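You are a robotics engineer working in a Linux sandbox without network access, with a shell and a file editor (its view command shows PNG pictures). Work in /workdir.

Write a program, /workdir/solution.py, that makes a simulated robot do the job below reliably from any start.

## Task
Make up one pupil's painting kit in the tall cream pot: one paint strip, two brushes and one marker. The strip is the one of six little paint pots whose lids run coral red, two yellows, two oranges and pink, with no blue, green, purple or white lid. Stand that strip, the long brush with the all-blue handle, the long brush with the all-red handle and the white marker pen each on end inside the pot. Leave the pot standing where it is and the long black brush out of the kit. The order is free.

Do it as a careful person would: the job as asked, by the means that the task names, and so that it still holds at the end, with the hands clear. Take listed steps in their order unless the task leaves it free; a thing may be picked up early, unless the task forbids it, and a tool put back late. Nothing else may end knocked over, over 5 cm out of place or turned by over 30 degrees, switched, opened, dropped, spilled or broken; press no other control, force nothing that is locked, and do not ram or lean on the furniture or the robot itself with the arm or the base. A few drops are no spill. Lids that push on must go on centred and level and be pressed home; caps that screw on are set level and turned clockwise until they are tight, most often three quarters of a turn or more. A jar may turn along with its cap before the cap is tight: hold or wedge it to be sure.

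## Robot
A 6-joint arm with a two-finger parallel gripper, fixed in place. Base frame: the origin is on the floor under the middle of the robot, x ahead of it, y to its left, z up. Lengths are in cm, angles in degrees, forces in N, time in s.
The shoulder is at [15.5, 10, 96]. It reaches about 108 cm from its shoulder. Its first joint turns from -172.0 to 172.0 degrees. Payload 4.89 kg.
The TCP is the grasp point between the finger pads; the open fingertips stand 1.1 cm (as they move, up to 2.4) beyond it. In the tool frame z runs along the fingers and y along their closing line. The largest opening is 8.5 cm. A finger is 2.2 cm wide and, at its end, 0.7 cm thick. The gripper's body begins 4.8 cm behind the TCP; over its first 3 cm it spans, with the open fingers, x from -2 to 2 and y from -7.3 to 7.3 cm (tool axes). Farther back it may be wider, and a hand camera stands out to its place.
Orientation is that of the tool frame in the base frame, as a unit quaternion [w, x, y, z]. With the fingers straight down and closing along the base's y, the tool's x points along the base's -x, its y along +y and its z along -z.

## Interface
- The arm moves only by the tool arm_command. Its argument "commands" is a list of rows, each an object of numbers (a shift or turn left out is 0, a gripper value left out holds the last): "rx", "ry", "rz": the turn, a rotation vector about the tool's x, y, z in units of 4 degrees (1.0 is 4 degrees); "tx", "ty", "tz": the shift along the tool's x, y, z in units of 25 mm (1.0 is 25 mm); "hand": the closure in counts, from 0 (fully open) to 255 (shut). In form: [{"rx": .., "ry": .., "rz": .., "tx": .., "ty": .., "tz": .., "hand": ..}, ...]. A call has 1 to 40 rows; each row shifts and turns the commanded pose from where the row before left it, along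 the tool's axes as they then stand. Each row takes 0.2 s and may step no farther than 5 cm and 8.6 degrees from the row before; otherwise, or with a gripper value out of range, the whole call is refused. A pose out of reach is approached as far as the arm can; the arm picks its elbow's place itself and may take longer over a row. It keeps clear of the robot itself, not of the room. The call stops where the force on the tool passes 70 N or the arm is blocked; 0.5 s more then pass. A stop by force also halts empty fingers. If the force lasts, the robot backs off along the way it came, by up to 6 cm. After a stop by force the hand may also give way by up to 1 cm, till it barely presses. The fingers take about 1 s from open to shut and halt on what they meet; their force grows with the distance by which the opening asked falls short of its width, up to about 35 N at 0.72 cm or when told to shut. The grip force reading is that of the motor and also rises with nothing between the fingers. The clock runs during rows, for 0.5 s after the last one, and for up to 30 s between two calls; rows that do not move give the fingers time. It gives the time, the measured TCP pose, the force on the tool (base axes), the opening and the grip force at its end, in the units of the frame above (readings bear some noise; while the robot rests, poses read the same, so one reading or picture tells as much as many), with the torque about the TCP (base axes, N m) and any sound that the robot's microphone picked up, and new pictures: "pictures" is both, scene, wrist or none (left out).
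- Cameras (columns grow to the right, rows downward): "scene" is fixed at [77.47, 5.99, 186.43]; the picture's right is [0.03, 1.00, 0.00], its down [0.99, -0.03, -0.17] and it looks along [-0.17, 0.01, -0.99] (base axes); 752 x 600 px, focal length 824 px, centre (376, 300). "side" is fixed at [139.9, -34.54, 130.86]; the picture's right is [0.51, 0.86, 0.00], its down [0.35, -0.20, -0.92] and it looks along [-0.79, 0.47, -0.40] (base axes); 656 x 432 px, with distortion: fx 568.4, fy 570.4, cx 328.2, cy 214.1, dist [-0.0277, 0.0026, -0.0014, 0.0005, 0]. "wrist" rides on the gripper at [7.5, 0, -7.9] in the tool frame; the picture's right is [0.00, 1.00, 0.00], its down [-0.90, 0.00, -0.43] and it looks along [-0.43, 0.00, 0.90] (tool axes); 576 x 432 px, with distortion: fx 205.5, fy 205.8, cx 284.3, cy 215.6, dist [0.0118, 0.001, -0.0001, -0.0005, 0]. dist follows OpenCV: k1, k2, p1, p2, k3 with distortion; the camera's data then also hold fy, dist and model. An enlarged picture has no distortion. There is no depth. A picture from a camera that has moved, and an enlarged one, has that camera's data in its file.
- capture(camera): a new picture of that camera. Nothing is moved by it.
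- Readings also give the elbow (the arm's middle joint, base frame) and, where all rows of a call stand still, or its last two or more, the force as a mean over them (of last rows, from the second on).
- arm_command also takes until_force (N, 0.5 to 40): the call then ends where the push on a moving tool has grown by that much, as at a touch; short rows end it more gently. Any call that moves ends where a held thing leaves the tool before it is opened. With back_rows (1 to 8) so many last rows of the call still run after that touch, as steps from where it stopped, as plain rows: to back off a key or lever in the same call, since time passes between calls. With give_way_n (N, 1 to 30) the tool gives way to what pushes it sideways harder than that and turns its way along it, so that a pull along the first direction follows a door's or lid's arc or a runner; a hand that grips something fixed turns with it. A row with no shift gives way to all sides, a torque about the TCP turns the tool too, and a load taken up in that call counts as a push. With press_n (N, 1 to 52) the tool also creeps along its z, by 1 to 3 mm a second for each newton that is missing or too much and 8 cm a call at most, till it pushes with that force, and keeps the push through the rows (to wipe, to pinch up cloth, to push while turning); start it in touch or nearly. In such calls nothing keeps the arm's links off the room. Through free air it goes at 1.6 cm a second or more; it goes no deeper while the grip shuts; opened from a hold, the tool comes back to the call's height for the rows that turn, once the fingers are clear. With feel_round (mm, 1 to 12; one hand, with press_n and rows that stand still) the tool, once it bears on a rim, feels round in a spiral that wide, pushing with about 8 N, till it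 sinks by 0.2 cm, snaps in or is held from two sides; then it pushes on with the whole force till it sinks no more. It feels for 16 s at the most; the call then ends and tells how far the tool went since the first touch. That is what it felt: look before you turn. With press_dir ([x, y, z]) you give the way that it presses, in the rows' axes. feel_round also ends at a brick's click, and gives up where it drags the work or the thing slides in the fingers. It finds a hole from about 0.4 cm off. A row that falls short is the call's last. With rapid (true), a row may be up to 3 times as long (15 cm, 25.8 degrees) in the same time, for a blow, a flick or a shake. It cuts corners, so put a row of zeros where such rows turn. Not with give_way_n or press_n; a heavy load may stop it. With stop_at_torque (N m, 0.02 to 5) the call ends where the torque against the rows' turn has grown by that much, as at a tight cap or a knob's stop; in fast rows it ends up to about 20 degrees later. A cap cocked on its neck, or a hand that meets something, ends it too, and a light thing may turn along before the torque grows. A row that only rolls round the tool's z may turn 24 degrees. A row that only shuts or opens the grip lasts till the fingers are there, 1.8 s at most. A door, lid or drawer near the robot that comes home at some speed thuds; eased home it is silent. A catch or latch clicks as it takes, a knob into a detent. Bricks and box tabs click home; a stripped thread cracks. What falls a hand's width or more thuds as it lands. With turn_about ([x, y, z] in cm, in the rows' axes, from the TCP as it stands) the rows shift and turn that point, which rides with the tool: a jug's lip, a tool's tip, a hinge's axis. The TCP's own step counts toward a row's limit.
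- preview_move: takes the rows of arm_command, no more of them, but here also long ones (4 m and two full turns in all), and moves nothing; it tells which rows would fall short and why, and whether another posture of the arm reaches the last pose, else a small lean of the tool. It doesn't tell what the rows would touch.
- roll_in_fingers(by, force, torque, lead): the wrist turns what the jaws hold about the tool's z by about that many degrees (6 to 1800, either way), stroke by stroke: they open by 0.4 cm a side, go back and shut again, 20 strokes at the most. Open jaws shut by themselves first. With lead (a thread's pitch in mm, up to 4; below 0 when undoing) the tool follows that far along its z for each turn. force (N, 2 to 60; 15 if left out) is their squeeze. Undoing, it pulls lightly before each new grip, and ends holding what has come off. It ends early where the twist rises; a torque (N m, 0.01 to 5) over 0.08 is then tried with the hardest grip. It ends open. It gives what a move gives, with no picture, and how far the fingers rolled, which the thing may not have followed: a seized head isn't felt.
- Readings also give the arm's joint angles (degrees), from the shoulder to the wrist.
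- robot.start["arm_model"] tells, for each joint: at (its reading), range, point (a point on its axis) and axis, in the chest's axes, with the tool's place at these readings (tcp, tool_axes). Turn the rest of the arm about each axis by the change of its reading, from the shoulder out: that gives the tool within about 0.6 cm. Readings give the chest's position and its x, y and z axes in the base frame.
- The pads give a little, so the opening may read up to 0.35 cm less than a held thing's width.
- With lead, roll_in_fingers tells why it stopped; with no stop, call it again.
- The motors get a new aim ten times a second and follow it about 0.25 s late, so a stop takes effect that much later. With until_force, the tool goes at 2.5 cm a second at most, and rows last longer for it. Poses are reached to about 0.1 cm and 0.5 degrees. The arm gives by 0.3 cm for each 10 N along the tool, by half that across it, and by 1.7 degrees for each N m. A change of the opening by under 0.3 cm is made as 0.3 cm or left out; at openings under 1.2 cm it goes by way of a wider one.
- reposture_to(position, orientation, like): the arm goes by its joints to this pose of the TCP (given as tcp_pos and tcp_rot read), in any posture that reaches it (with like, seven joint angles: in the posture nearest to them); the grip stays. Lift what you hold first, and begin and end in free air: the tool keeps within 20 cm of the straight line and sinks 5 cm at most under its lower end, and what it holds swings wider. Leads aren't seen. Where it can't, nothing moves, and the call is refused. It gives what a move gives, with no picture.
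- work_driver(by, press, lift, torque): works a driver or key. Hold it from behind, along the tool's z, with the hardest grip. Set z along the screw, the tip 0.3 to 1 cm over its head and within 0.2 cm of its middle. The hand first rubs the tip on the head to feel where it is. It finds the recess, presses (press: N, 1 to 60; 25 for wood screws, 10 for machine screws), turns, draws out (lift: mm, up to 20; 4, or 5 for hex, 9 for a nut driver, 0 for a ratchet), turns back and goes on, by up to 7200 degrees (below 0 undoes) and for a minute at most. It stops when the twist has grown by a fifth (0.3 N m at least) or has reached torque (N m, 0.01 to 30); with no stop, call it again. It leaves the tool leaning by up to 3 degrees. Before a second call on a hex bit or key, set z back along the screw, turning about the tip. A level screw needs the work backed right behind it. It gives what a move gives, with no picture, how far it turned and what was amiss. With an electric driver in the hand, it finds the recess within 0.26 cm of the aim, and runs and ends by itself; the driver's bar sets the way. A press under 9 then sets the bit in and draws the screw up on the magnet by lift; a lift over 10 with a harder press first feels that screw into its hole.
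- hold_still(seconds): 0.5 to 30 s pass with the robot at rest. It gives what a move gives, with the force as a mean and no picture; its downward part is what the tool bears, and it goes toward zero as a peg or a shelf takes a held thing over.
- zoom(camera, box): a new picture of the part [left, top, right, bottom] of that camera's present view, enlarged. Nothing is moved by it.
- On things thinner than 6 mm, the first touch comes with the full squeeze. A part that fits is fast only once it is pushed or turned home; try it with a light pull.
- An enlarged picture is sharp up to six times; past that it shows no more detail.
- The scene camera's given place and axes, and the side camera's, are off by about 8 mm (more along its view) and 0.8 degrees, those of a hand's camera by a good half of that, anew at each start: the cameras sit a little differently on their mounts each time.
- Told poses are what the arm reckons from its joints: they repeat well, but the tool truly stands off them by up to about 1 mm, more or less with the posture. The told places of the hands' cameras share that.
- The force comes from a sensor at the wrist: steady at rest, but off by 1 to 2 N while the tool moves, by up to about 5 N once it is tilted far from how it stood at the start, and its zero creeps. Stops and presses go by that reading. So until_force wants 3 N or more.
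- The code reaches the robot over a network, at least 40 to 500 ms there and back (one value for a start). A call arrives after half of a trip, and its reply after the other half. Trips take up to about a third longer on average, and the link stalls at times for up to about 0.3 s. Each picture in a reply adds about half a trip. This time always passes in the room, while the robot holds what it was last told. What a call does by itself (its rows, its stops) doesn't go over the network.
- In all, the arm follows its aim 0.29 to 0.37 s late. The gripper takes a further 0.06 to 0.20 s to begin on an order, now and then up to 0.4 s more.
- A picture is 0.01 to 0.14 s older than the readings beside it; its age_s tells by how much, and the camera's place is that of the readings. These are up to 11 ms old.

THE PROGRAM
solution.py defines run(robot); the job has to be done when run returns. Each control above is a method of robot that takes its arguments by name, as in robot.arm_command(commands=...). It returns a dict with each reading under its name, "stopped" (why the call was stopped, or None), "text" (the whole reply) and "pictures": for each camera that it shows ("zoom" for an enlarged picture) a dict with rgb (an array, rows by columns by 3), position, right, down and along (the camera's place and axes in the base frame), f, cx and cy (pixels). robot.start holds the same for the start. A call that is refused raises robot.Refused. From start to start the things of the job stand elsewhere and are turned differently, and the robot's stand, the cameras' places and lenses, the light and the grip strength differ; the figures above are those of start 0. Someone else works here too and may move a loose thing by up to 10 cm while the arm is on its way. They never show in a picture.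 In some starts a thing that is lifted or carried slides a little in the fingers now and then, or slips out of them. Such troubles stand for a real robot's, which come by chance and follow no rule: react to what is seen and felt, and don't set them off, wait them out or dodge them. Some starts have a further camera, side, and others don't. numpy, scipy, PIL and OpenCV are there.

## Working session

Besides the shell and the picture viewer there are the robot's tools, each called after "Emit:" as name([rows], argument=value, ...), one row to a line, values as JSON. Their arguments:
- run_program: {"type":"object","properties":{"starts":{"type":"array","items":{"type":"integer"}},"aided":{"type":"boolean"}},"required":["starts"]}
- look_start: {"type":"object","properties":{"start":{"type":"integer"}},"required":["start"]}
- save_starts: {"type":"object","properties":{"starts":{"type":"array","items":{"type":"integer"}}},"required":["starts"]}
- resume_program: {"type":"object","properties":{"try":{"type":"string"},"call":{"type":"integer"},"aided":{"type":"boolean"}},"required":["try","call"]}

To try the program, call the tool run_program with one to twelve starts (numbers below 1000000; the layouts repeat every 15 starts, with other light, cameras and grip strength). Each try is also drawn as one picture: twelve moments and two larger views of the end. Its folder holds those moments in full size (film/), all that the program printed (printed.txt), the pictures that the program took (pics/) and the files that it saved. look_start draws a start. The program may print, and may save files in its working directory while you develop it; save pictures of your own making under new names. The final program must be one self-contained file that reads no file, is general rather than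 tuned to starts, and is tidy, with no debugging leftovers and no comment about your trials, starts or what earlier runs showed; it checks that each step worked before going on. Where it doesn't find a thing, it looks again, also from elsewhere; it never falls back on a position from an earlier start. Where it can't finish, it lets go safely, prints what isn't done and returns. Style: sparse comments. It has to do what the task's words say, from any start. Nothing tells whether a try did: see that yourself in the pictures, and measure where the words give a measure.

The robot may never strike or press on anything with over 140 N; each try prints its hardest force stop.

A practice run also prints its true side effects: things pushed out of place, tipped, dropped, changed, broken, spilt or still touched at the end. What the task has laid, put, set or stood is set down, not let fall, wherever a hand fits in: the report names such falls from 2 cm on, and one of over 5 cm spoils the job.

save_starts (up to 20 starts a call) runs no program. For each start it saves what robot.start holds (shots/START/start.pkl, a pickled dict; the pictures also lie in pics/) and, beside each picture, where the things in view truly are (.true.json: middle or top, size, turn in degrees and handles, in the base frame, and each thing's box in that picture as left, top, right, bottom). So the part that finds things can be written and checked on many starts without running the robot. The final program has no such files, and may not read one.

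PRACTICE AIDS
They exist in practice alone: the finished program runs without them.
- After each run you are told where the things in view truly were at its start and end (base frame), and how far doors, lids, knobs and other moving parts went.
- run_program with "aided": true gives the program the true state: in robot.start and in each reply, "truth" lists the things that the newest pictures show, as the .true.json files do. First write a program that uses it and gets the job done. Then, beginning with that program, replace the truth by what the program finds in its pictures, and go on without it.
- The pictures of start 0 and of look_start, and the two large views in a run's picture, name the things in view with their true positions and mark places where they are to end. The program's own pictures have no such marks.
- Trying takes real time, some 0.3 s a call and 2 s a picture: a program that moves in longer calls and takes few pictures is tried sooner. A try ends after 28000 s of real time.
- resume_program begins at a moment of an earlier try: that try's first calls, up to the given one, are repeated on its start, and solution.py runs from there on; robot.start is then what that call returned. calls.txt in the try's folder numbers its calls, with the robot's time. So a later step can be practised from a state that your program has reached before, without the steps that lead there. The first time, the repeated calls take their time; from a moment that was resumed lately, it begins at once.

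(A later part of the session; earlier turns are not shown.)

Emit:
run_program(starts=[7,8,9,10,11,12], aided=true)

```text
start 7: the program ran to its end; ended at 446 s after 179 calls; force stops 0; side effects: none; picture: runs/011_start7/film.png
truly, at the start (base frame, cm): warm paint strip middle [76.2, -13.5, 75.8], turned -169.0 degrees; brush pot middle [78.6, 3.5, 80.0], turned 110.0 degrees; blue round brush middle [82.9, 30.1, 75.5], turned 43.0 degrees; red round brush middle [75.6, 33.9, 75.5], turned 38.0 degrees; white marker pen middle [63.9, -13.7, 75.7], turned -140.0 degrees; sponge middle [57.3, 31.8, 76.6]; leaf canvas block middle [87.0, 14.9, 75.8], turned -47.0 degrees; rubber stamp middle [61.5, 44.6, 78.9], turned -45.0 degrees; black round brush middle [75.6, 40.5, 75.5], turned -130.0 degrees; pink paint lid middle [69.2, -14.7, 76.7], turned to -0.0 degrees (shut 0.0, open 150.0); orange paint lid middle [72.0, -14.2, 76.7], turned to -0.0 degrees (shut 0.0, open 150.0); index card middle [48.8, 43.1, 75.1], turned -135.0 degrees; amber paint lid middle [74.8, -13.7, 76.7], turned to -0.0 degrees (shut 0.0, open 150.0); yellow paint lid middle [77.5, -13.2, 76.7], turned to -0.0 degrees (shut 0.0, open 150.0); lemon paint lid middle [80.3, -12.6, 76.7], turned to -0.0 degrees (shut 0.0, open 150.0)
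truly, at the end (base frame, cm): warm paint strip middle [80.1, 3.1, 83.5], turned 114.0 degrees; brush pot middle [78.6, 3.5, 80.0], turned 110.0 degrees; blue round brush middle [79.8, 5.9, 85.0], turned 40.0 degrees; red round brush middle [76.1, 2.2, 85.8], turned 24.0 degrees; white marker pen middle [79.2, 1.7, 82.6], turned -65.0 degrees; coral paint lid middle [79.9, 1.9, 90.5], turned to -0.0 degrees (shut 0.0, open 150.0); lemon paint lid middle [79.7, 2.5, 87.7], turned to 0.0 degrees (shut 0.0, open 150.0); yellow paint lid middle [79.4, 3.1, 85.0], turned to -0.0 degrees (shut 0.0, open 150.0); amber paint lid middle [79.1, 3.7, 82.2], turned to -0.0 degrees (shut 0.0, open 150.0); orange paint lid middle [78.9, 4.3, 79.5], turned to -0.0 degrees (shut 0.0, open 150.0); green jar lid middle [96.2, -7.1, 80.6], turned 0.0 degrees; pink paint lid middle [78.6, 5.0, 76.7], turned to 0.0 degrees (shut 0.0, open 150.0); green paint jar middle [96.2, -7.1, 78.0], turned 0.0 degrees; yellow jar lid middle [104.1, -0.8, 80.6], turned 9.0 degrees; leaf canvas block middle [87.0, 14.9, 75.8], turned -47.0 degrees; yellow paint jar middle [104.1, -0.8, 78.0], turned 9.0 degrees
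truly, parts that move: pink paint lid turns from 0 (shut) to 150 (open) degrees: -0 at the start, -0 to -0 on the way, 0 at the end; orange paint lid turns from 0 (shut) to 150 (open) degrees: -0 at the start, -0 to -0 on the way, -0 at the end; amber paint lid turns from 0 (shut) to 150 (open) degrees: -0 at the start, -0 to -0 on the way, -0 at the end; yellow paint lid turns from 0 (shut) to 150 (open) degrees: -0 at the start, -0 to -0 on the way, -0 at the end; lemon paint lid turns from 0 (shut) to 150 (open) degrees: -0 at the start, -0 to -0 on the way, 0 at the end; coral paint lid turns from 0 (shut) to 150 (open) degrees: -0 at the start, -0 to -0 on the way, -0 at the end; ink pad lid turns from 0 (shut) to 175 (open) degrees: 175 at the start, 175 to 175 on the way, 175 at the end
the kit stands in the pot
 cpu 201

start 8: the program ran to its end; ended at 543 s after 193 calls; force stops 0; side effects: none; picture: runs/011_start8/film.png
truly, at the start (base frame, cm): warm paint strip middle [65.4, 0.1, 75.8], turned -16.0 degrees; brush pot middle [66.2, 19.1, 80.0], turned 147.0 degrees; blue round brush middle [78.1, 31.5, 75.5], turned -130.0 degrees; red round brush middle [75.1, 34.2, 75.5], turned -130.0 degrees; white marker pen middle [60.2, -10.1, 75.7], turned 154.0 degrees; sponge middle [53.7, 28.3, 76.6]; rubber stamp middle [58.0, 41.0, 78.9], turned -45.0 degrees; index card middle [45.3, 39.6, 75.1], turned -135.0 degrees; coral paint lid middle [58.6, 2.0, 76.7], turned to -0.0 degrees (shut 0.0, open 150.0); black round brush middle [72.1, 37.0, 75.5], turned -130.0 degrees; ink pad lid middle [63.2, 48.5, 75.9], turned to 175.0 degrees (shut 0.0, open 175.0); lemon paint lid middle [61.3, 1.2, 76.7], turned to -0.0 degrees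 (shut 0.0, open 150.0); yellow paint lid middle [64.0, 0.4, 76.7], turned to -0.0 degrees (shut 0.0, open 150.0); ink pad middle [57.9, 53.8, 75.7], turned -135.0 degrees; amber paint lid middle [66.7, -0.4, 76.7], turned to -0.0 degrees (shut 0.0, open 150.0)
truly, at the end (base frame, cm): warm paint strip middle [67.0, 20.4, 83.3], turned 23.0 degrees; brush pot middle [66.2, 19.1, 80.0], turned 147.0 degrees; blue round brush middle [63.6, 18.7, 84.9], turned 175.0 degrees; red round brush middle [63.8, 17.8, 85.1], turned 170.0 degrees; white marker pen middle [68.1, 19.1, 82.6], turned 150.0 degrees; pink paint lid middle [68.6, 21.5, 90.1], turned to -0.0 degrees (shut 0.0, open 150.0); orange paint lid middle [67.6, 21.1, 87.5], turned to -0.0 degrees (shut 0.0, open 150.0); amber paint lid middle [66.6, 20.7, 84.9], turned to -0.0 degrees (shut 0.0, open 150.0); yellow paint lid middle [65.7, 20.3, 82.2], turned to -0.0 degrees (shut 0.0, open 150.0); lemon paint lid middle [64.7, 19.9, 79.6], turned to -0.0 degrees (shut 0.0, open 150.0); coral paint lid middle [63.7, 19.5, 77.0], turned to -0.0 degrees (shut 0.0, open 150.0); leaf canvas block middle [83.4, 11.3, 75.8], turned -47.0 degrees; sponge middle [53.7, 28.3, 76.6]; black round brush middle [72.1, 37.0, 75.5], turned -130.0 degrees; rubber stamp middle [58.0, 41.0, 78.9], turned -45.0 degrees; flower canvas block middle [96.2, 22.6, 75.8], turned -42.0 degrees
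truly, parts that move: coral paint lid turns from 0 (shut) to 150 (open) degrees: -0 at the start, -0 to -0 on the way, -0 at the end; ink pad lid turns from 0 (shut) to 175 (open) degrees: 175 at the start, 175 to 175 on the way, 175 at the end; lemon paint lid turns from 0 (shut) to 150 (open) degrees: -0 at the start, -0 to -0 on the way, -0 at the end; yellow paint lid turns from 0 (shut) to 150 (open) degrees: -0 at the start, -0 to -0 on the way, -0 at the end; amber paint lid turns from 0 (shut) to 150 (open) degrees: -0 at the start, -0 to -0 on the way, -0 at the end; orange paint lid turns from 0 (shut) to 150 (open) degrees: -0 at the start, -0 to 0.1 on the way, -0 at the end; pink paint lid turns from 0 (shut) to 150 (open) degrees: -0 at the start, -0 to -0 on the way, -0 at the end
the kit stands in the pot
 cpu 189

start 9: the program ran to its end; ended at 569 s after 228 calls; force stops 0; side effects: none; picture: runs/011_start9/film.png
truly, at the start (base frame, cm): warm paint strip middle [65.8, -6.6, 75.8], turned 46.0 degrees; brush pot middle [68.4, 7.2, 80.0], turned 87.0 degrees; blue round brush middle [78.1, 31.5, 75.5], turned -130.0 degrees; red round brush middle [76.5, 47.7, 75.5], turned 48.0 degrees; white marker pen middle [86.3, -33.0, 75.7], turned -95.0 degrees; sponge middle [53.7, 28.3, 76.6]; rubber stamp middle [58.0, 41.0, 78.9], turned -45.0 degrees; black round brush middle [72.1, 37.0, 75.5], turned -130.0 degrees; index card middle [45.3, 39.6, 75.1], turned -135.0 degrees; ink pad lid middle [63.2, 48.5, 75.9], turned to 175.0 degrees (shut 0.0, open 175.0); ink pad middle [57.9, 53.8, 75.7], turned -135.0 degrees; leaf canvas block middle [83.4, 11.3, 75.8], turned -47.0 degrees; pink paint lid middle [70.8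, -1.5, 76.7], turned to -0.0 degrees (shut 0.0, open 150.0); orange paint lid middle [68.8, -3.6, 76.7], turned to -0.0 degrees (shut 0.0, open 150.0)
truly, at the end (base frame, cm): warm paint strip middle [69.7, 6.4, 83.2], turned -48.0 degrees; brush pot middle [68.4, 7.2, 80.0], turned 87.0 degrees; blue round brush middle [66.2, 7.0, 86.1], turned -173.0 degrees; red round brush middle [69.7, 7.7, 85.8], turned 69.0 degrees; white marker pen middle [67.8, 5.3, 82.6], turned 71.0 degrees; pink paint lid middle [70.9, 4.7, 90.0], turned to -0.0 degrees (shut 0.0, open 150.0); orange paint lid middle [70.1, 5.6, 87.4], turned to -0.0 degrees (shut 0.0, open 150.0); amber paint lid middle [69.3, 6.4, 84.8], turned to -0.0 degrees (shut 0.0, open 150.0); yellow paint lid middle [68.6, 7.3, 82.3], turned to 0.0 degrees (shut 0.0, open 150.0); lemon paint lid middle [67.8, 8.1, 79.7], turned to -0.0 degrees (shut 0.0, open 150.0); coral paint lid middle [67.0, 9.0, 77.1], turned to -0.0 degrees (shut 0.0, open 150.0); leaf canvas block middle [83.4, 11.3, 75.8], turned -47.0 degrees; green jar lid middle [92.6, -10.6, 80.6], turned 0.0 degrees; green paint jar middle [92.6, -10.6, 78.0], turned 0.0 degrees; yellow jar lid middle [100.6, -4.4, 80.6], turned 9.0 degrees; yellow paint jar middle [100.6, -4.4, 78.0], turned 9.0 degrees
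truly, parts that move: ink pad lid turns from 0 (shut) to 175 (open) degrees: 175 at the start, 175 to 175 on the way, 175 at the end; pink paint lid turns from 0 (shut) to 150 (open) degrees: -0 at the start, -0 to -0 on the way, -0 at the end; orange paint lid turns from 0 (shut) to 150 (open) degrees: -0 at the start, -0 to -0 on the way, -0 at the end; amber paint lid turns from 0 (shut) to 150 (open) degrees: -0 at the start, -0 to -0 on the way, -0 at the end; yellow paint lid turns from 0 (shut) to 150 (open) degrees: -0 at the start, -0 to -0 on the way, 0 at the end; lemon paint lid turns from 0 (shut) to 150 (open) degrees: -0 at the start, -0 to -0 on the way, -0 at the end; coral paint lid turns from 0 (shut) to 150 (open) degrees: -0 at the start, -0 to -0 on the way, -0 at the end; dryer switch slides from 0 (shut) to 14 (open) mm: 0 at the start, 0 to 0 on the way, 0 at the end
paint strip: it slipped out of the fingers
paint strip: no grip on it is within reach and clear of the other things
the kit stands in the pot
 cpu 237

start 10: the program ran to its end; ended at 462 s after 190 calls; force stops 0; side effects: none; picture: runs/011_start10/film.png
truly, at the start (base frame, cm): warm paint strip middle [64.0, -16.6, 75.8], turned -39.0 degrees; brush pot middle [71.6, 7.4, 80.0], turned 161.0 degrees; blue round brush middle [85.9, 20.9, 75.5], turned -150.0 degrees; red round brush middle [82.2, 27.2, 75.5], turned -130.0 degrees; white marker pen middle [86.2, -41.5, 75.7], turned 171.0 degrees
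truly, at the end (base frame, cm): warm paint strip middle [70.2, 7.4, 83.4], turned -144.0 degrees; brush pot middle [71.6, 7.4, 80.0], turned 161.0 degrees; blue round brush middle [71.6, 4.7, 85.3], turned -115.0 degrees; red round brush middle [72.2, 5.6, 85.2], turned -113.0 degrees; white marker pen middle [70.9, 5.8, 82.6], turned -132.0 degrees; pink paint lid middle [68.5, 6.9, 90.3], turned to -0.0 degrees (shut 0.0, open 150.0); orange paint lid middle [69.3, 7.5, 87.6], turned to -0.0 degrees (shut 0.0, open 150.0); amber paint lid middle [70.0, 8.0, 84.9], turned to 0.0 degrees (shut 0.0, open 150.0); yellow paint lid middle [70.7, 8.5, 82.2], turned to -0.0 degrees (shut 0.0, open 150.0); lemon paint lid middle [71.5, 9.1, 79.6], turned to -0.0 degrees (shut 0.0, open 150.0); coral paint lid middle [72.2, 9.6, 76.9], turned to -0.0 degrees (shut 0.0, open 150.0); leaf canvas block middle [90.5, 4.3, 75.8], turned -47.0 degrees; sponge middle [60.8, 21.2, 76.6]; black round brush middle [79.1, 29.9, 75.5], turned -130.0 degrees; green jar lid middle [99.7, -17.7, 80.6], turned 0.0 degrees
truly, parts that move: lemon paint lid turns from 0 (shut) to 150 (open) degrees: -0 at the start, -0 to -0 on the way, -0 at the end; coral paint lid turns from 0 (shut) to 150 (open) degrees: -0 at the start, -0 to -0 on the way, -0 at the end; yellow paint lid turns from 0 (shut) to 150 (open) degrees: -0 at the start, -0 to -0 on the way, -0 at the end; amber paint lid turns from 0 (shut) to 150 (open) degrees: -0 at the start, -0 to -0 on the way, 0 at the end; orange paint lid turns from 0 (shut) to 150 (open) degrees: -0 at the start, -0 to -0 on the way, -0 at the end; ink pad lid turns from 0 (shut) to 175 (open) degrees: 175 at the start, 175 to 175 on the way,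 175 at the end; pink paint lid turns from 0 (shut) to 150 (open) degrees: -0 at the start, -0 to -0 on the way, -0 at the end
white marker: no grip on it is within reach and clear of the other things
the kit stands in the pot
 cpu 198

start 11: the program ran to its end; ended at 417 s after 181 calls; force stops 0; side effects: none; picture: runs/011_start11/film.png
truly, at the start (base frame, cm): warm paint strip middle [47.3, -3.5, 75.8], turned 58.0 degrees; brush pot middle [64.3, 16.3, 80.0], turned -37.0 degrees; blue round brush middle [81.7, 28.0, 75.5], turned -130.0 degrees; red round brush middle [78.6, 30.7, 75.5], turned -130.0 degrees; white marker pen middle [85.5, -36.4, 75.7], turned 59.0 degrees; sponge middle [57.3, 24.8, 76.6]; index card middle [48.8, 36.1, 75.1], turned -135.0 degrees; rubber stamp middle [61.5, 37.5, 78.9], turned -45.0 degrees; ink pad lid middle [66.8, 45.0, 75.9], turned to 175.0 degrees (shut 0.0, open 175.0)
truly, at the end (base frame, cm): warm paint strip middle [62.8, 17.1, 83.4], turned 19.0 degrees; brush pot middle [64.3, 16.3, 80.0], turned -37.0 degrees; blue round brush middle [65.6, 18.5, 84.9], turned 77.0 degrees; red round brush middle [74.2, 12.5, 75.4], turned 113.0 degrees; white marker pen middle [63.4, 14.5, 82.6], turned 75.0 degrees; coral paint lid middle [61.3, 17.1, 90.4], turned to -0.0 degrees (shut 0.0, open 150.0); lemon paint lid middle [62.1, 17.4, 87.7], turned to -0.0 degrees (shut 0.0, open 150.0); yellow paint lid middle [62.9, 17.6, 85.0], turned to -0.0 degrees (shut 0.0, open 150.0); amber paint lid middle [63.7, 17.9, 82.3], turned to -0.0 degrees (shut 0.0, open 150.0); orange paint lid middle [64.5, 18.2, 79.6], turned to -0.0 degrees (shut 0.0, open 150.0); pink paint lid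 middle [65.3, 18.5, 76.9], turned to -0.0 degrees (shut 0.0, open 150.0); sponge middle [57.3, 24.8, 76.6]; leaf canvas block middle [87.0, 7.8, 75.8], turned -47.0 degrees; black round brush middle [75.6, 33.5, 75.5], turned -130.0 degrees; rubber stamp middle [61.5, 37.5, 78.9], turned -45.0 degrees
truly, parts that move: ink pad lid turns from 0 (shut) to 175 (open) degrees: 175 at the start, 175 to 175 on the way, 175 at the end; pink paint lid turns from 0 (shut) to 150 (open) degrees: -0 at the start, -0 to -0 on the way, -0 at the end; orange paint lid turns from 0 (shut) to 150 (open) degrees: -0 at the start, -0 to -0 on the way, -0 at the end; amber paint lid turns from 0 (shut) to 150 (open) degrees: -0 at the start, -0 to -0 on the way, -0 at the end; yellow paint lid turns from 0 (shut) to 150 (open) degrees: -0 at the start, -0 to -0 on the way, -0 at the end; lemon paint lid turns from 0 (shut) to 150 (open) degrees: -0 at the start, -0 to -0 on the way, -0 at the end; coral paint lid turns from 0 (shut) to 150 (open) degrees: -0 at the start, -0 to 0.1 on the way, -0 at the end
the kit stands in the pot
 cpu 178

start 12: the program ran to its end; ended at 464 s after 180 calls; force stops 0; side effects: none; picture: runs/011_start12/film.png
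truly, at the start (base frame, cm): warm paint strip middle [57.5, 19.2, 75.8], turned -158.0 degrees; brush pot middle [51.5, 31.5, 80.0], turned 125.0 degrees; blue round brush middle [67.5, 49.1, 75.5], turned -130.0 degrees; red round brush middle [64.5, 51.9, 75.5], turned -130.0 degrees; white marker pen middle [82.8, -20.2, 75.7], turned 0.0 degrees; amber paint lid middle [56.2, 18.7, 76.7], turned to -0.0 degrees (shut 0.0, open 150.0); orange paint lid middle [53.5, 17.6, 76.7], turned to -0.0 degrees (shut 0.0, open 150.0); yellow paint lid middle [58.8, 19.8, 76.7], turned to -0.0 degrees (shut 0.0, open 150.0); pink paint lid middle [50.9, 16.5, 76.7], turned to -0.0 degrees (shut 0.0, open 150.0); lemon paint lid middle [61.4, 20.8, 76.7], turned to -0.0 degrees (shut 0.0, open 150.0); coral paint lid middle [64.0, 21.9, 76.7], turned to -0.0 degrees (shut 0.0, open 150.0); leaf canvas block middle [72.8, 29.0, 75.8], turned -47.0 degrees; green jar lid middle [82.0, 7.1, 80.6], turned 0.0 degrees; green paint jar middle [82.0, 7.1, 78.0], turned 0.0 degrees; sponge middle [43.1, 46.0, 76.6]
truly, at the end (base frame, cm): warm paint strip middle [53.0, 31.3, 83.3], turned -51.0 degrees; brush pot middle [51.4, 31.6, 80.0], turned 125.0 degrees; blue round brush middle [51.2, 29.1, 84.9], turned -80.0 degrees; red round brush middle [50.2, 29.2, 85.0], turned -83.0 degrees; white marker pen middle [52.1, 29.9, 82.6], turned 115.0 degrees; pink paint lid middle [54.5, 30.5, 90.3], turned to -0.0 degrees (shut 0.0, open 150.0); orange paint lid middle [53.9, 31.2, 87.6], turned to -0.0 degrees (shut 0.0, open 150.0); amber paint lid middle [53.4, 31.9, 84.9], turned to -0.0 degrees (shut 0.0, open 150.0); yellow paint lid middle [52.8, 32.6, 82.2], turned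 to -0.0 degrees (shut 0.0, open 150.0); lemon paint lid middle [52.2, 33.3, 79.5], turned to -0.0 degrees (shut 0.0, open 150.0); coral paint lid middle [51.7, 34.0, 76.9], turned to -0.0 degrees (shut 0.0, open 150.0); leaf canvas block middle [72.8, 29.0, 75.8], turned -47.0 degrees; sponge middle [43.1, 46.0, 76.6]; black round brush middle [61.5, 54.7, 75.5], turned -130.0 degrees; rubber stamp middle [47.4, 58.7, 78.9], turned -45.0 degrees; green jar lid middle [82.0, 7.1, 80.6], turned 0.0 degrees
truly, parts that move: amber paint lid turns from 0 (shut) to 150 (open) degrees: -0 at the start, -0 to -0 on the way, -0 at the end; orange paint lid turns from 0 (shut) to 150 (open) degrees: -0 at the start, -0 to 0.1 on the way, -0 at the end; yellow paint lid turns from 0 (shut) to 150 (open) degrees: -0 at the start, -0 to -0 on the way, -0 at the end; pink paint lid turns from 0 (shut) to 150 (open) degrees: -0 at the start, -0 to 0.1 on the way, -0 at the end; lemon paint lid turns from 0 (shut) to 150 (open) degrees: -0 at the start, -0 to -0 on the way, -0 at the end; coral paint lid turns from 0 (shut) to 150 (open) degrees: -0 at the start, -0 to -0 on the way, -0 at the end; ink pad lid turns from 0 (shut) to 175 (open) degrees: 175 at the start, 175 to 175 on the way, 175 at the end
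the kit stands in the pot
 cpu 188
```

```bash
cd /workdir; ls; ls dev; ls runs; wc -l dev/*.py solution.py
```

```text
__pycache__
dev
mont.py
pics
runs
shots
solution.py
start0
v
build.sh
core0.py
ed.py
ev.py
lg.py
lg.sh
lib.py
log.py
mont.py
p0_head.py
p1_arm.py
p2_cam.py
p3_see.py
p4_plan.py
p5_job.py
t_cal.py
t_col.py
t_hand.py
t_held.py
t_scene.py
t_wrist.py
x.sh
002_start0
003_start0
004_start0
005_start2
005_start4
005_start6
005_start8
006_start0
007_start1
007_start2
007_start3
007_start4
007_start5
007_start6
008_start5
009_start3
010_start0
011_start10
011_start11
011_start12
011_start7
011_start8
011_start9
    65 dev/core0.py
     6 dev/ed.py
    30 dev/ev.py
     7 dev/lg.py
     8 dev/lib.py
    78 dev/log.py
    14 dev/mont.py
    58 dev/p0_head.py
   114 dev/p1_arm.py
   121 dev/p2_cam.py
   341 dev/p3_see.py
   262 dev/p4_plan.py
   296 dev/p5_job.py
    27 dev/t_cal.py
    37 dev/t_col.py
    10 dev/t_hand.py
    16 dev/t_held.py
    14 dev/t_scene.py
    13 dev/t_wrist.py
  1270 solution.py
  2787 total
```

```bash
cd /workdir; cat dev/p0_head.py dev/p1_arm.py dev/p2_cam.py
```

```text
"""Stand the warm paint strip, the white marker and the blue and red brushes in the cream pot.

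Lengths are in cm and angles in degrees, in the robot's base frame unless said otherwise.
"""
from dataclasses import dataclass
from functools import cached_property
from itertools import chain as chained, combinations, product

import cv2
import numpy as np
from scipy.optimize import least_squares
from scipy.spatial import cKDTree
from scipy.spatial.transform import Rotation

TABLE = 75.0
UP = np.array([0.0, 0.0, 1.0])


class Setback(Exception):
    """A step did not work; the thing is looked for and tried again."""


def norm(v):
    return np.linalg.norm(v, axis=-1)


def unit(v):
    return v / np.maximum(norm(v), 1e-9)[..., None]


def dot(a, b):
    return np.sum(a * b, axis=-1)


def heading(degrees):
    a = np.radians(degrees)
    return np.stack([np.cos(a), np.sin(a), np.zeros_like(a)], axis=-1)


def bearing(v):
    return np.degrees(np.arctan2(v[..., 1], v[..., 0]))


def frame(z, x):
    """Rotation(s) with the given z axis and an x axis as near to x as can be."""
    z = unit(z)
    x = unit(x - dot(x, z)[..., None] * z)
    return np.stack(np.broadcast_arrays(x, np.cross(z, x), z), axis=-1)


def turned(R, v):
    return np.einsum("...ij,...j->...i", R, v)


def disc(radius, step):
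    g = np.arange(-np.floor(radius / step), np.floor(radius / step) + 1) * step
    points = np.array([(x, y, 0.0) for x in g for y in g])
    return points[norm(points) <= radius + 1e-6]


# ---------------------------------------------------------------- arm

class Kinematics:
    """Closed-form joint angles of the arm, elbow up, with the link sizes of its told model."""

    def __init__(self, start):
        model = start["arm_model"]
        joints = [0, 1, 3, 4, 5, 6]
        base, shoulder, elbow, wrist1, wrist2, wrist3 = np.array(model["point"])[joints]
        axes = np.array(model["axis"])[joints]
        self.limits = np.array(model["range"])[joints]
        self.base = base + start["chest position"]
        self.upper = norm(np.cross(elbow - shoulder, axes[1]))
        self.fore = norm(np.cross(wrist1 - elbow, axes[1]))
        self.aside = (wrist2 - base) @ axes[1]
        self.wrist = (wrist2 - wrist3) @ axes[4]
        self.tool = (model["tcp"] - wrist2) @ axes[5]

    def wrist_axes(self, p, z):
        centre = p - self.tool * z - self.base
        sine = np.minimum(self.aside / norm(centre[..., :2]), 1)
        pan = bearing(centre) - np.degrees(np.arcsin(sine))
        return centre, pan, unit(np.cross(z, heading(pan + 90)))

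    def solve(self, p, R):
        """Joint angles, and the places of elbow, first wrist joint and wrist centre."""
        x, z = R[..., 0], R[..., 2]
        centre, pan, link = self.wrist_axes(p, z)
        out, side = heading(pan), heading(pan + 90)
        first = centre - self.wrist * link - self.aside * side
        cosine = (dot(first, first) - self.upper ** 2 - self.fore ** 2) / (2 * self.upper * self.fore)
        bend = np.arccos(np.clip(cosine, -1, 1))
        lift = (np.arctan2(dot(first, out), first[..., 2])
                - np.arctan2(self.fore * np.sin(bend), self.upper + self.fore * np.cos(bend)))
        pitch = lift + bend + np.arctan2(link[..., 2], dot(link, out))
        swing = np.arccos(np.clip(dot(z, side), -1, 1))
        roll = np.arctan2(dot(x, np.cross(link, z)), -dot(x, link))
        angles = np.degrees(np.stack([np.radians(pan), lift, bend, pitch, swing, roll], axis=-1))
        elbow = self.upper * (np.sin(lift)[..., None] * out + np.cos(lift)[..., None] * UP)
        return angles, self.base + elbow, self.base + first, self.base + centre

    def slack(self, p, R):
        """Degrees left to a joint stop, a singular posture or the hand meeting the forearm; negative beyond."""
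        angles = self.solve(p, R)[0]
        low = np.maximum(self.limits[:, 0], [-180, -180, 14, -180, 18, -180])
        high = np.minimum(self.limits[:, 1], [180, 180, 158, 260, 156, 180])
        folded = angles[..., 3] - 0.6 * (angles[..., 4] - 112)
        return np.minimum(np.minimum(angles - low, high - angles).min(axis=-1), folded) - 2

    def path(self, start, goal, share):
        """Poses at these shares of a straight way on which the last joint turns evenly."""
        (p0, R0), (p1, R1) = start, goal
        t = np.asarray(share)[:, None]
        p = p0 + t * (p1 - p0)
        z = unit(R0[:, 2] + t * (R1[:, 2] - R0[:, 2]))
        roll0, roll1 = self.solve(p0, R0)[0][5], self.solve(p1, R1)[0][5]
        roll = np.radians(roll0 + t * (roll1 - roll0))
        link = self.wrist_axes(p, z)[2]
        return p, frame(z, np.sin(roll) * np.cross(link, z) - np.cos(roll) * link)


class Arm:
    def __init__(self, robot):
        self.robot = robot
        self.kin = Kinematics(robot.start)
        self.state = robot.start

    @property
    def pose(self):
        w, x, y, z = self.state["tcp_rot"]
        return np.array(self.state["tcp_pos"], float), Rotation.from_quat([x, y, z, w]).as_matrix()

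    @property
    def width(self):
        return self.state["width"]

    def rows(self, start, goal, step):
        count = max(1, int(np.ceil(norm(goal[0] - start[0]) / step)))
        while True:
            p, R = self.kin.path(start, goal, np.linspace(0, 1, count + 1))
            back = R[:-1].transpose(0, 2, 1)
            turns = Rotation.from_matrix(back @ R[1:]).as_rotvec(degrees=True)
            if norm(turns).max() <= 8:
                break
            count += 1
            if count > 200:
                raise Setback("the way leads through a singular posture")
        values = np.hstack([turned(back, np.diff(p, axis=0)) / 2.5, turns / 4])
        return [dict(zip(("tx", "ty", "tz", "rx", "ry", "rz"), row.tolist())) for row in values]

    def send(self, rows, **options):
        for first in range(0, len(rows), 40):
            self.state = self.robot.arm_command(commands=rows[first:first + 40], **options)
            if self.state["stopped"]:
                return self.state["stopped"]
            if any(key.startswith("out of reach") for key in self.state):
                raise Setback("the arm could not reach a pose")
        return None

    def move(self, *poses, step=4.0, **options):
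        """Go through the poses; gives the reason if the move was stopped."""
        poses = [self.pose, *poses]
        rows = [row for a, b in zip(poses, poses[1:]) for row in self.rows(a, b, step)]
        return self.send(rows, **options)

    def shift(self, by, **options):
        p, R = self.pose
        return self.move((p + by, R), **options)

    def open_to(self, width):
        counts = np.interp(width, [0, 0.8, 2.9, 8.5], [255, 230, 170, 0])
        self.send([{"hand": int(round(counts))}])


# ---------------------------------------------------------------- cameras

class View:
    """A picture without distortion; `mount` is the shift and turn that corrects its told pose."""

    def __init__(self, picture, mount):
        self.rgb, self.mount = picture["rgb"], mount
        self.f, self.centre = picture["f"], np.array([picture["cx"], picture["cy"]]) - 0.5
        self.size = np.array(self.rgb.shape[1::-1])
        self.told_eye = np.array(picture["position"], float)
        self.told_axes = frame(np.array(picture["along"]), np.array(picture["right"]))

    @cached_property
    def colours(self):
        return colour_maps(self.rgb)

    @property
    def eye(self):
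        return self.told_eye + self.told_axes @ self.mount[:3]

    @property
    def axes(self):
        return self.told_axes @ Rotation.from_rotvec(self.mount[3:], degrees=True).as_matrix()

    def project(self, points):
        local = (points - self.eye) @ self.axes
        return self.centre + self.f * local[..., :2] / np.maximum(local[..., 2:], 1e-3)

    def on_level(self, pixels, z):
        flat = (pixels - self.centre) / self.f
        rays = np.concatenate([flat, np.ones_like(flat[..., :1])], axis=-1) @ self.axes.T
        return self.eye + rays * ((z - self.eye[2]) / np.minimum(rays[..., 2], -1e-3))[..., None]

    def shows(self, points):
        pixels = self.project(points)
        return np.all((pixels > 1) & (pixels < self.size - 2), axis=-1)

    def plan(self, grid):
        """Grey picture resampled at a grid of places, and where it is valid."""
        grey = cv2.cvtColor(self.rgb, cv2.COLOR_RGB2GRAY)
        pixels = self.project(grid).astype(np.float32)
        return cv2.remap(grey, pixels, None, cv2.INTER_CUBIC, borderMode=cv2.BORDER_REPLICATE), self.shows(grid)


def table_grid(centre, half, step, along=heading(0)):
    g = np.arange(-half, half, step)
    across = np.cross(UP, along)
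    return centre * [1, 1, 0] + TABLE * UP + g[None, :, None] * along + g[:, None, None] * across


def shared_marks(views, centre):
    """Pixel pairs that show the same spot of the table in two views."""
    grid = table_grid(centre, 36, 0.125)
    sift = cv2.SIFT_create(3000, contrastThreshold=0.015)
    marks = []
    for view in views:
        picture, valid = view.plan(grid)
        keys, codes = sift.detectAndCompute(picture, cv2.erode(np.uint8(valid), np.ones((13, 13))))
        spots = np.array([key.pt for key in keys]).reshape(-1, 2) * 0.125
        marks.append((grid[0, 0] + np.pad(spots, ((0, 0), (0, 1))), codes))
    pairs = []
    for (a, (spots_a, codes_a)), (b, (spots_b, codes_b)) in combinations(zip(views, marks), 2):
        if min(len(spots_a), len(spots_b)) < 20:
            continue
        near = norm(spots_a[:, None, :2] - spots_b[None, :, :2]) < 7
        found = cv2.BFMatcher().knnMatch(codes_a, codes_b, k=2, mask=np.uint8(near))
        good = [m[0] for m in found if len(m) == 2 and m[0].distance < 0.7 * m[1].distance]
        if len(good) < 15:
            continue
        pa, pb = spots_a[[m.queryIdx for m in good]], spots_b[[m.trainIdx for m in good]]
        flat = cv2.findHomography(pa[:, :2], pb[:, :2], cv2.RANSAC, 0.13)[1].ravel() > 0
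        if flat.sum() >= 12:
            keep = np.flatnonzero(flat)[::flat.sum() // 150 + 1]
            pairs.append((a, a.project(pa[keep]), b, b.project(pb[keep])))
    return pairs


def calibrate(views, mounts, centre):
    """Correct the mounts, in place, so that all views agree about the table top."""
    spread = np.array([0.45] * 6 + [0.8] * 6)

    def misfit(values):
        mounts["wrist"][:], mounts["scene"][:] = values[:6], values[6:]
        gaps = [(a.on_level(pa, TABLE) - b.on_level(pb, TABLE))[:, :2].ravel() for a, pa, b, pb in pairs]
        return np.concatenate(gaps + [0.1 * values / spread])

    values = np.concatenate([mounts["wrist"], mounts["scene"]])
    for _ in range(2):
        pairs = shared_marks(views, centre)
        values = least_squares(misfit, values, loss="cauchy", f_scale=0.1).x
        gaps = misfit(values)
    return sum(len(pair[1]) for pair in pairs), np.median(np.abs(gaps))


def stereo(a, b, centre):
    """Points that stand above the table, from two views taken at one height."""
    base = (b.eye - a.eye) * [1, 1, 0]
    step = 0.2
    grid = table_grid(centre, 48, step, unit(base))
    (left, seen_left), (right, seen_right) = a.plan(grid), b.plan(grid)
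    matcher = cv2.StereoSGBM_create(-4, 48, 5, P1=200, P2=1600, disp12MaxDiff=1, preFilterCap=31,
                                    uniquenessRatio=15, speckleWindowSize=40, speckleRange=1,
                                    mode=cv2.STEREO_SGBM_MODE_HH)
    shift = matcher.compute(left, right) / 16
    rows, columns = np.nonzero(seen_left & (shift > 0))
    shift = shift[rows, columns]
    both = seen_right[rows, np.maximum(columns - np.int32(shift) - 3, 0)]
    share = (shift * step / (shift * step + norm(base)))[both, None]
    spots = grid[rows[both], columns[both]]
    points = spots + share * (a.eye - spots)
    return points[points[:, 2] > TABLE + 0.9]


def relief(views, centre):
    """Raised places on which two of the stereo pairs agree."""
    clouds = [stereo(a, b, centre) for a, b in combinations(views, 2)]
    agreed = [a[cKDTree(b).query(a, distance_upper_bound=0.5)[0] < 1] for a, b in combinations(clouds, 2)]
    cells, counts = np.unique(np.round(np.vstack(agreed) / 0.7), axis=0, return_counts=True)
    return cells[counts >= 4] * 0.7
```

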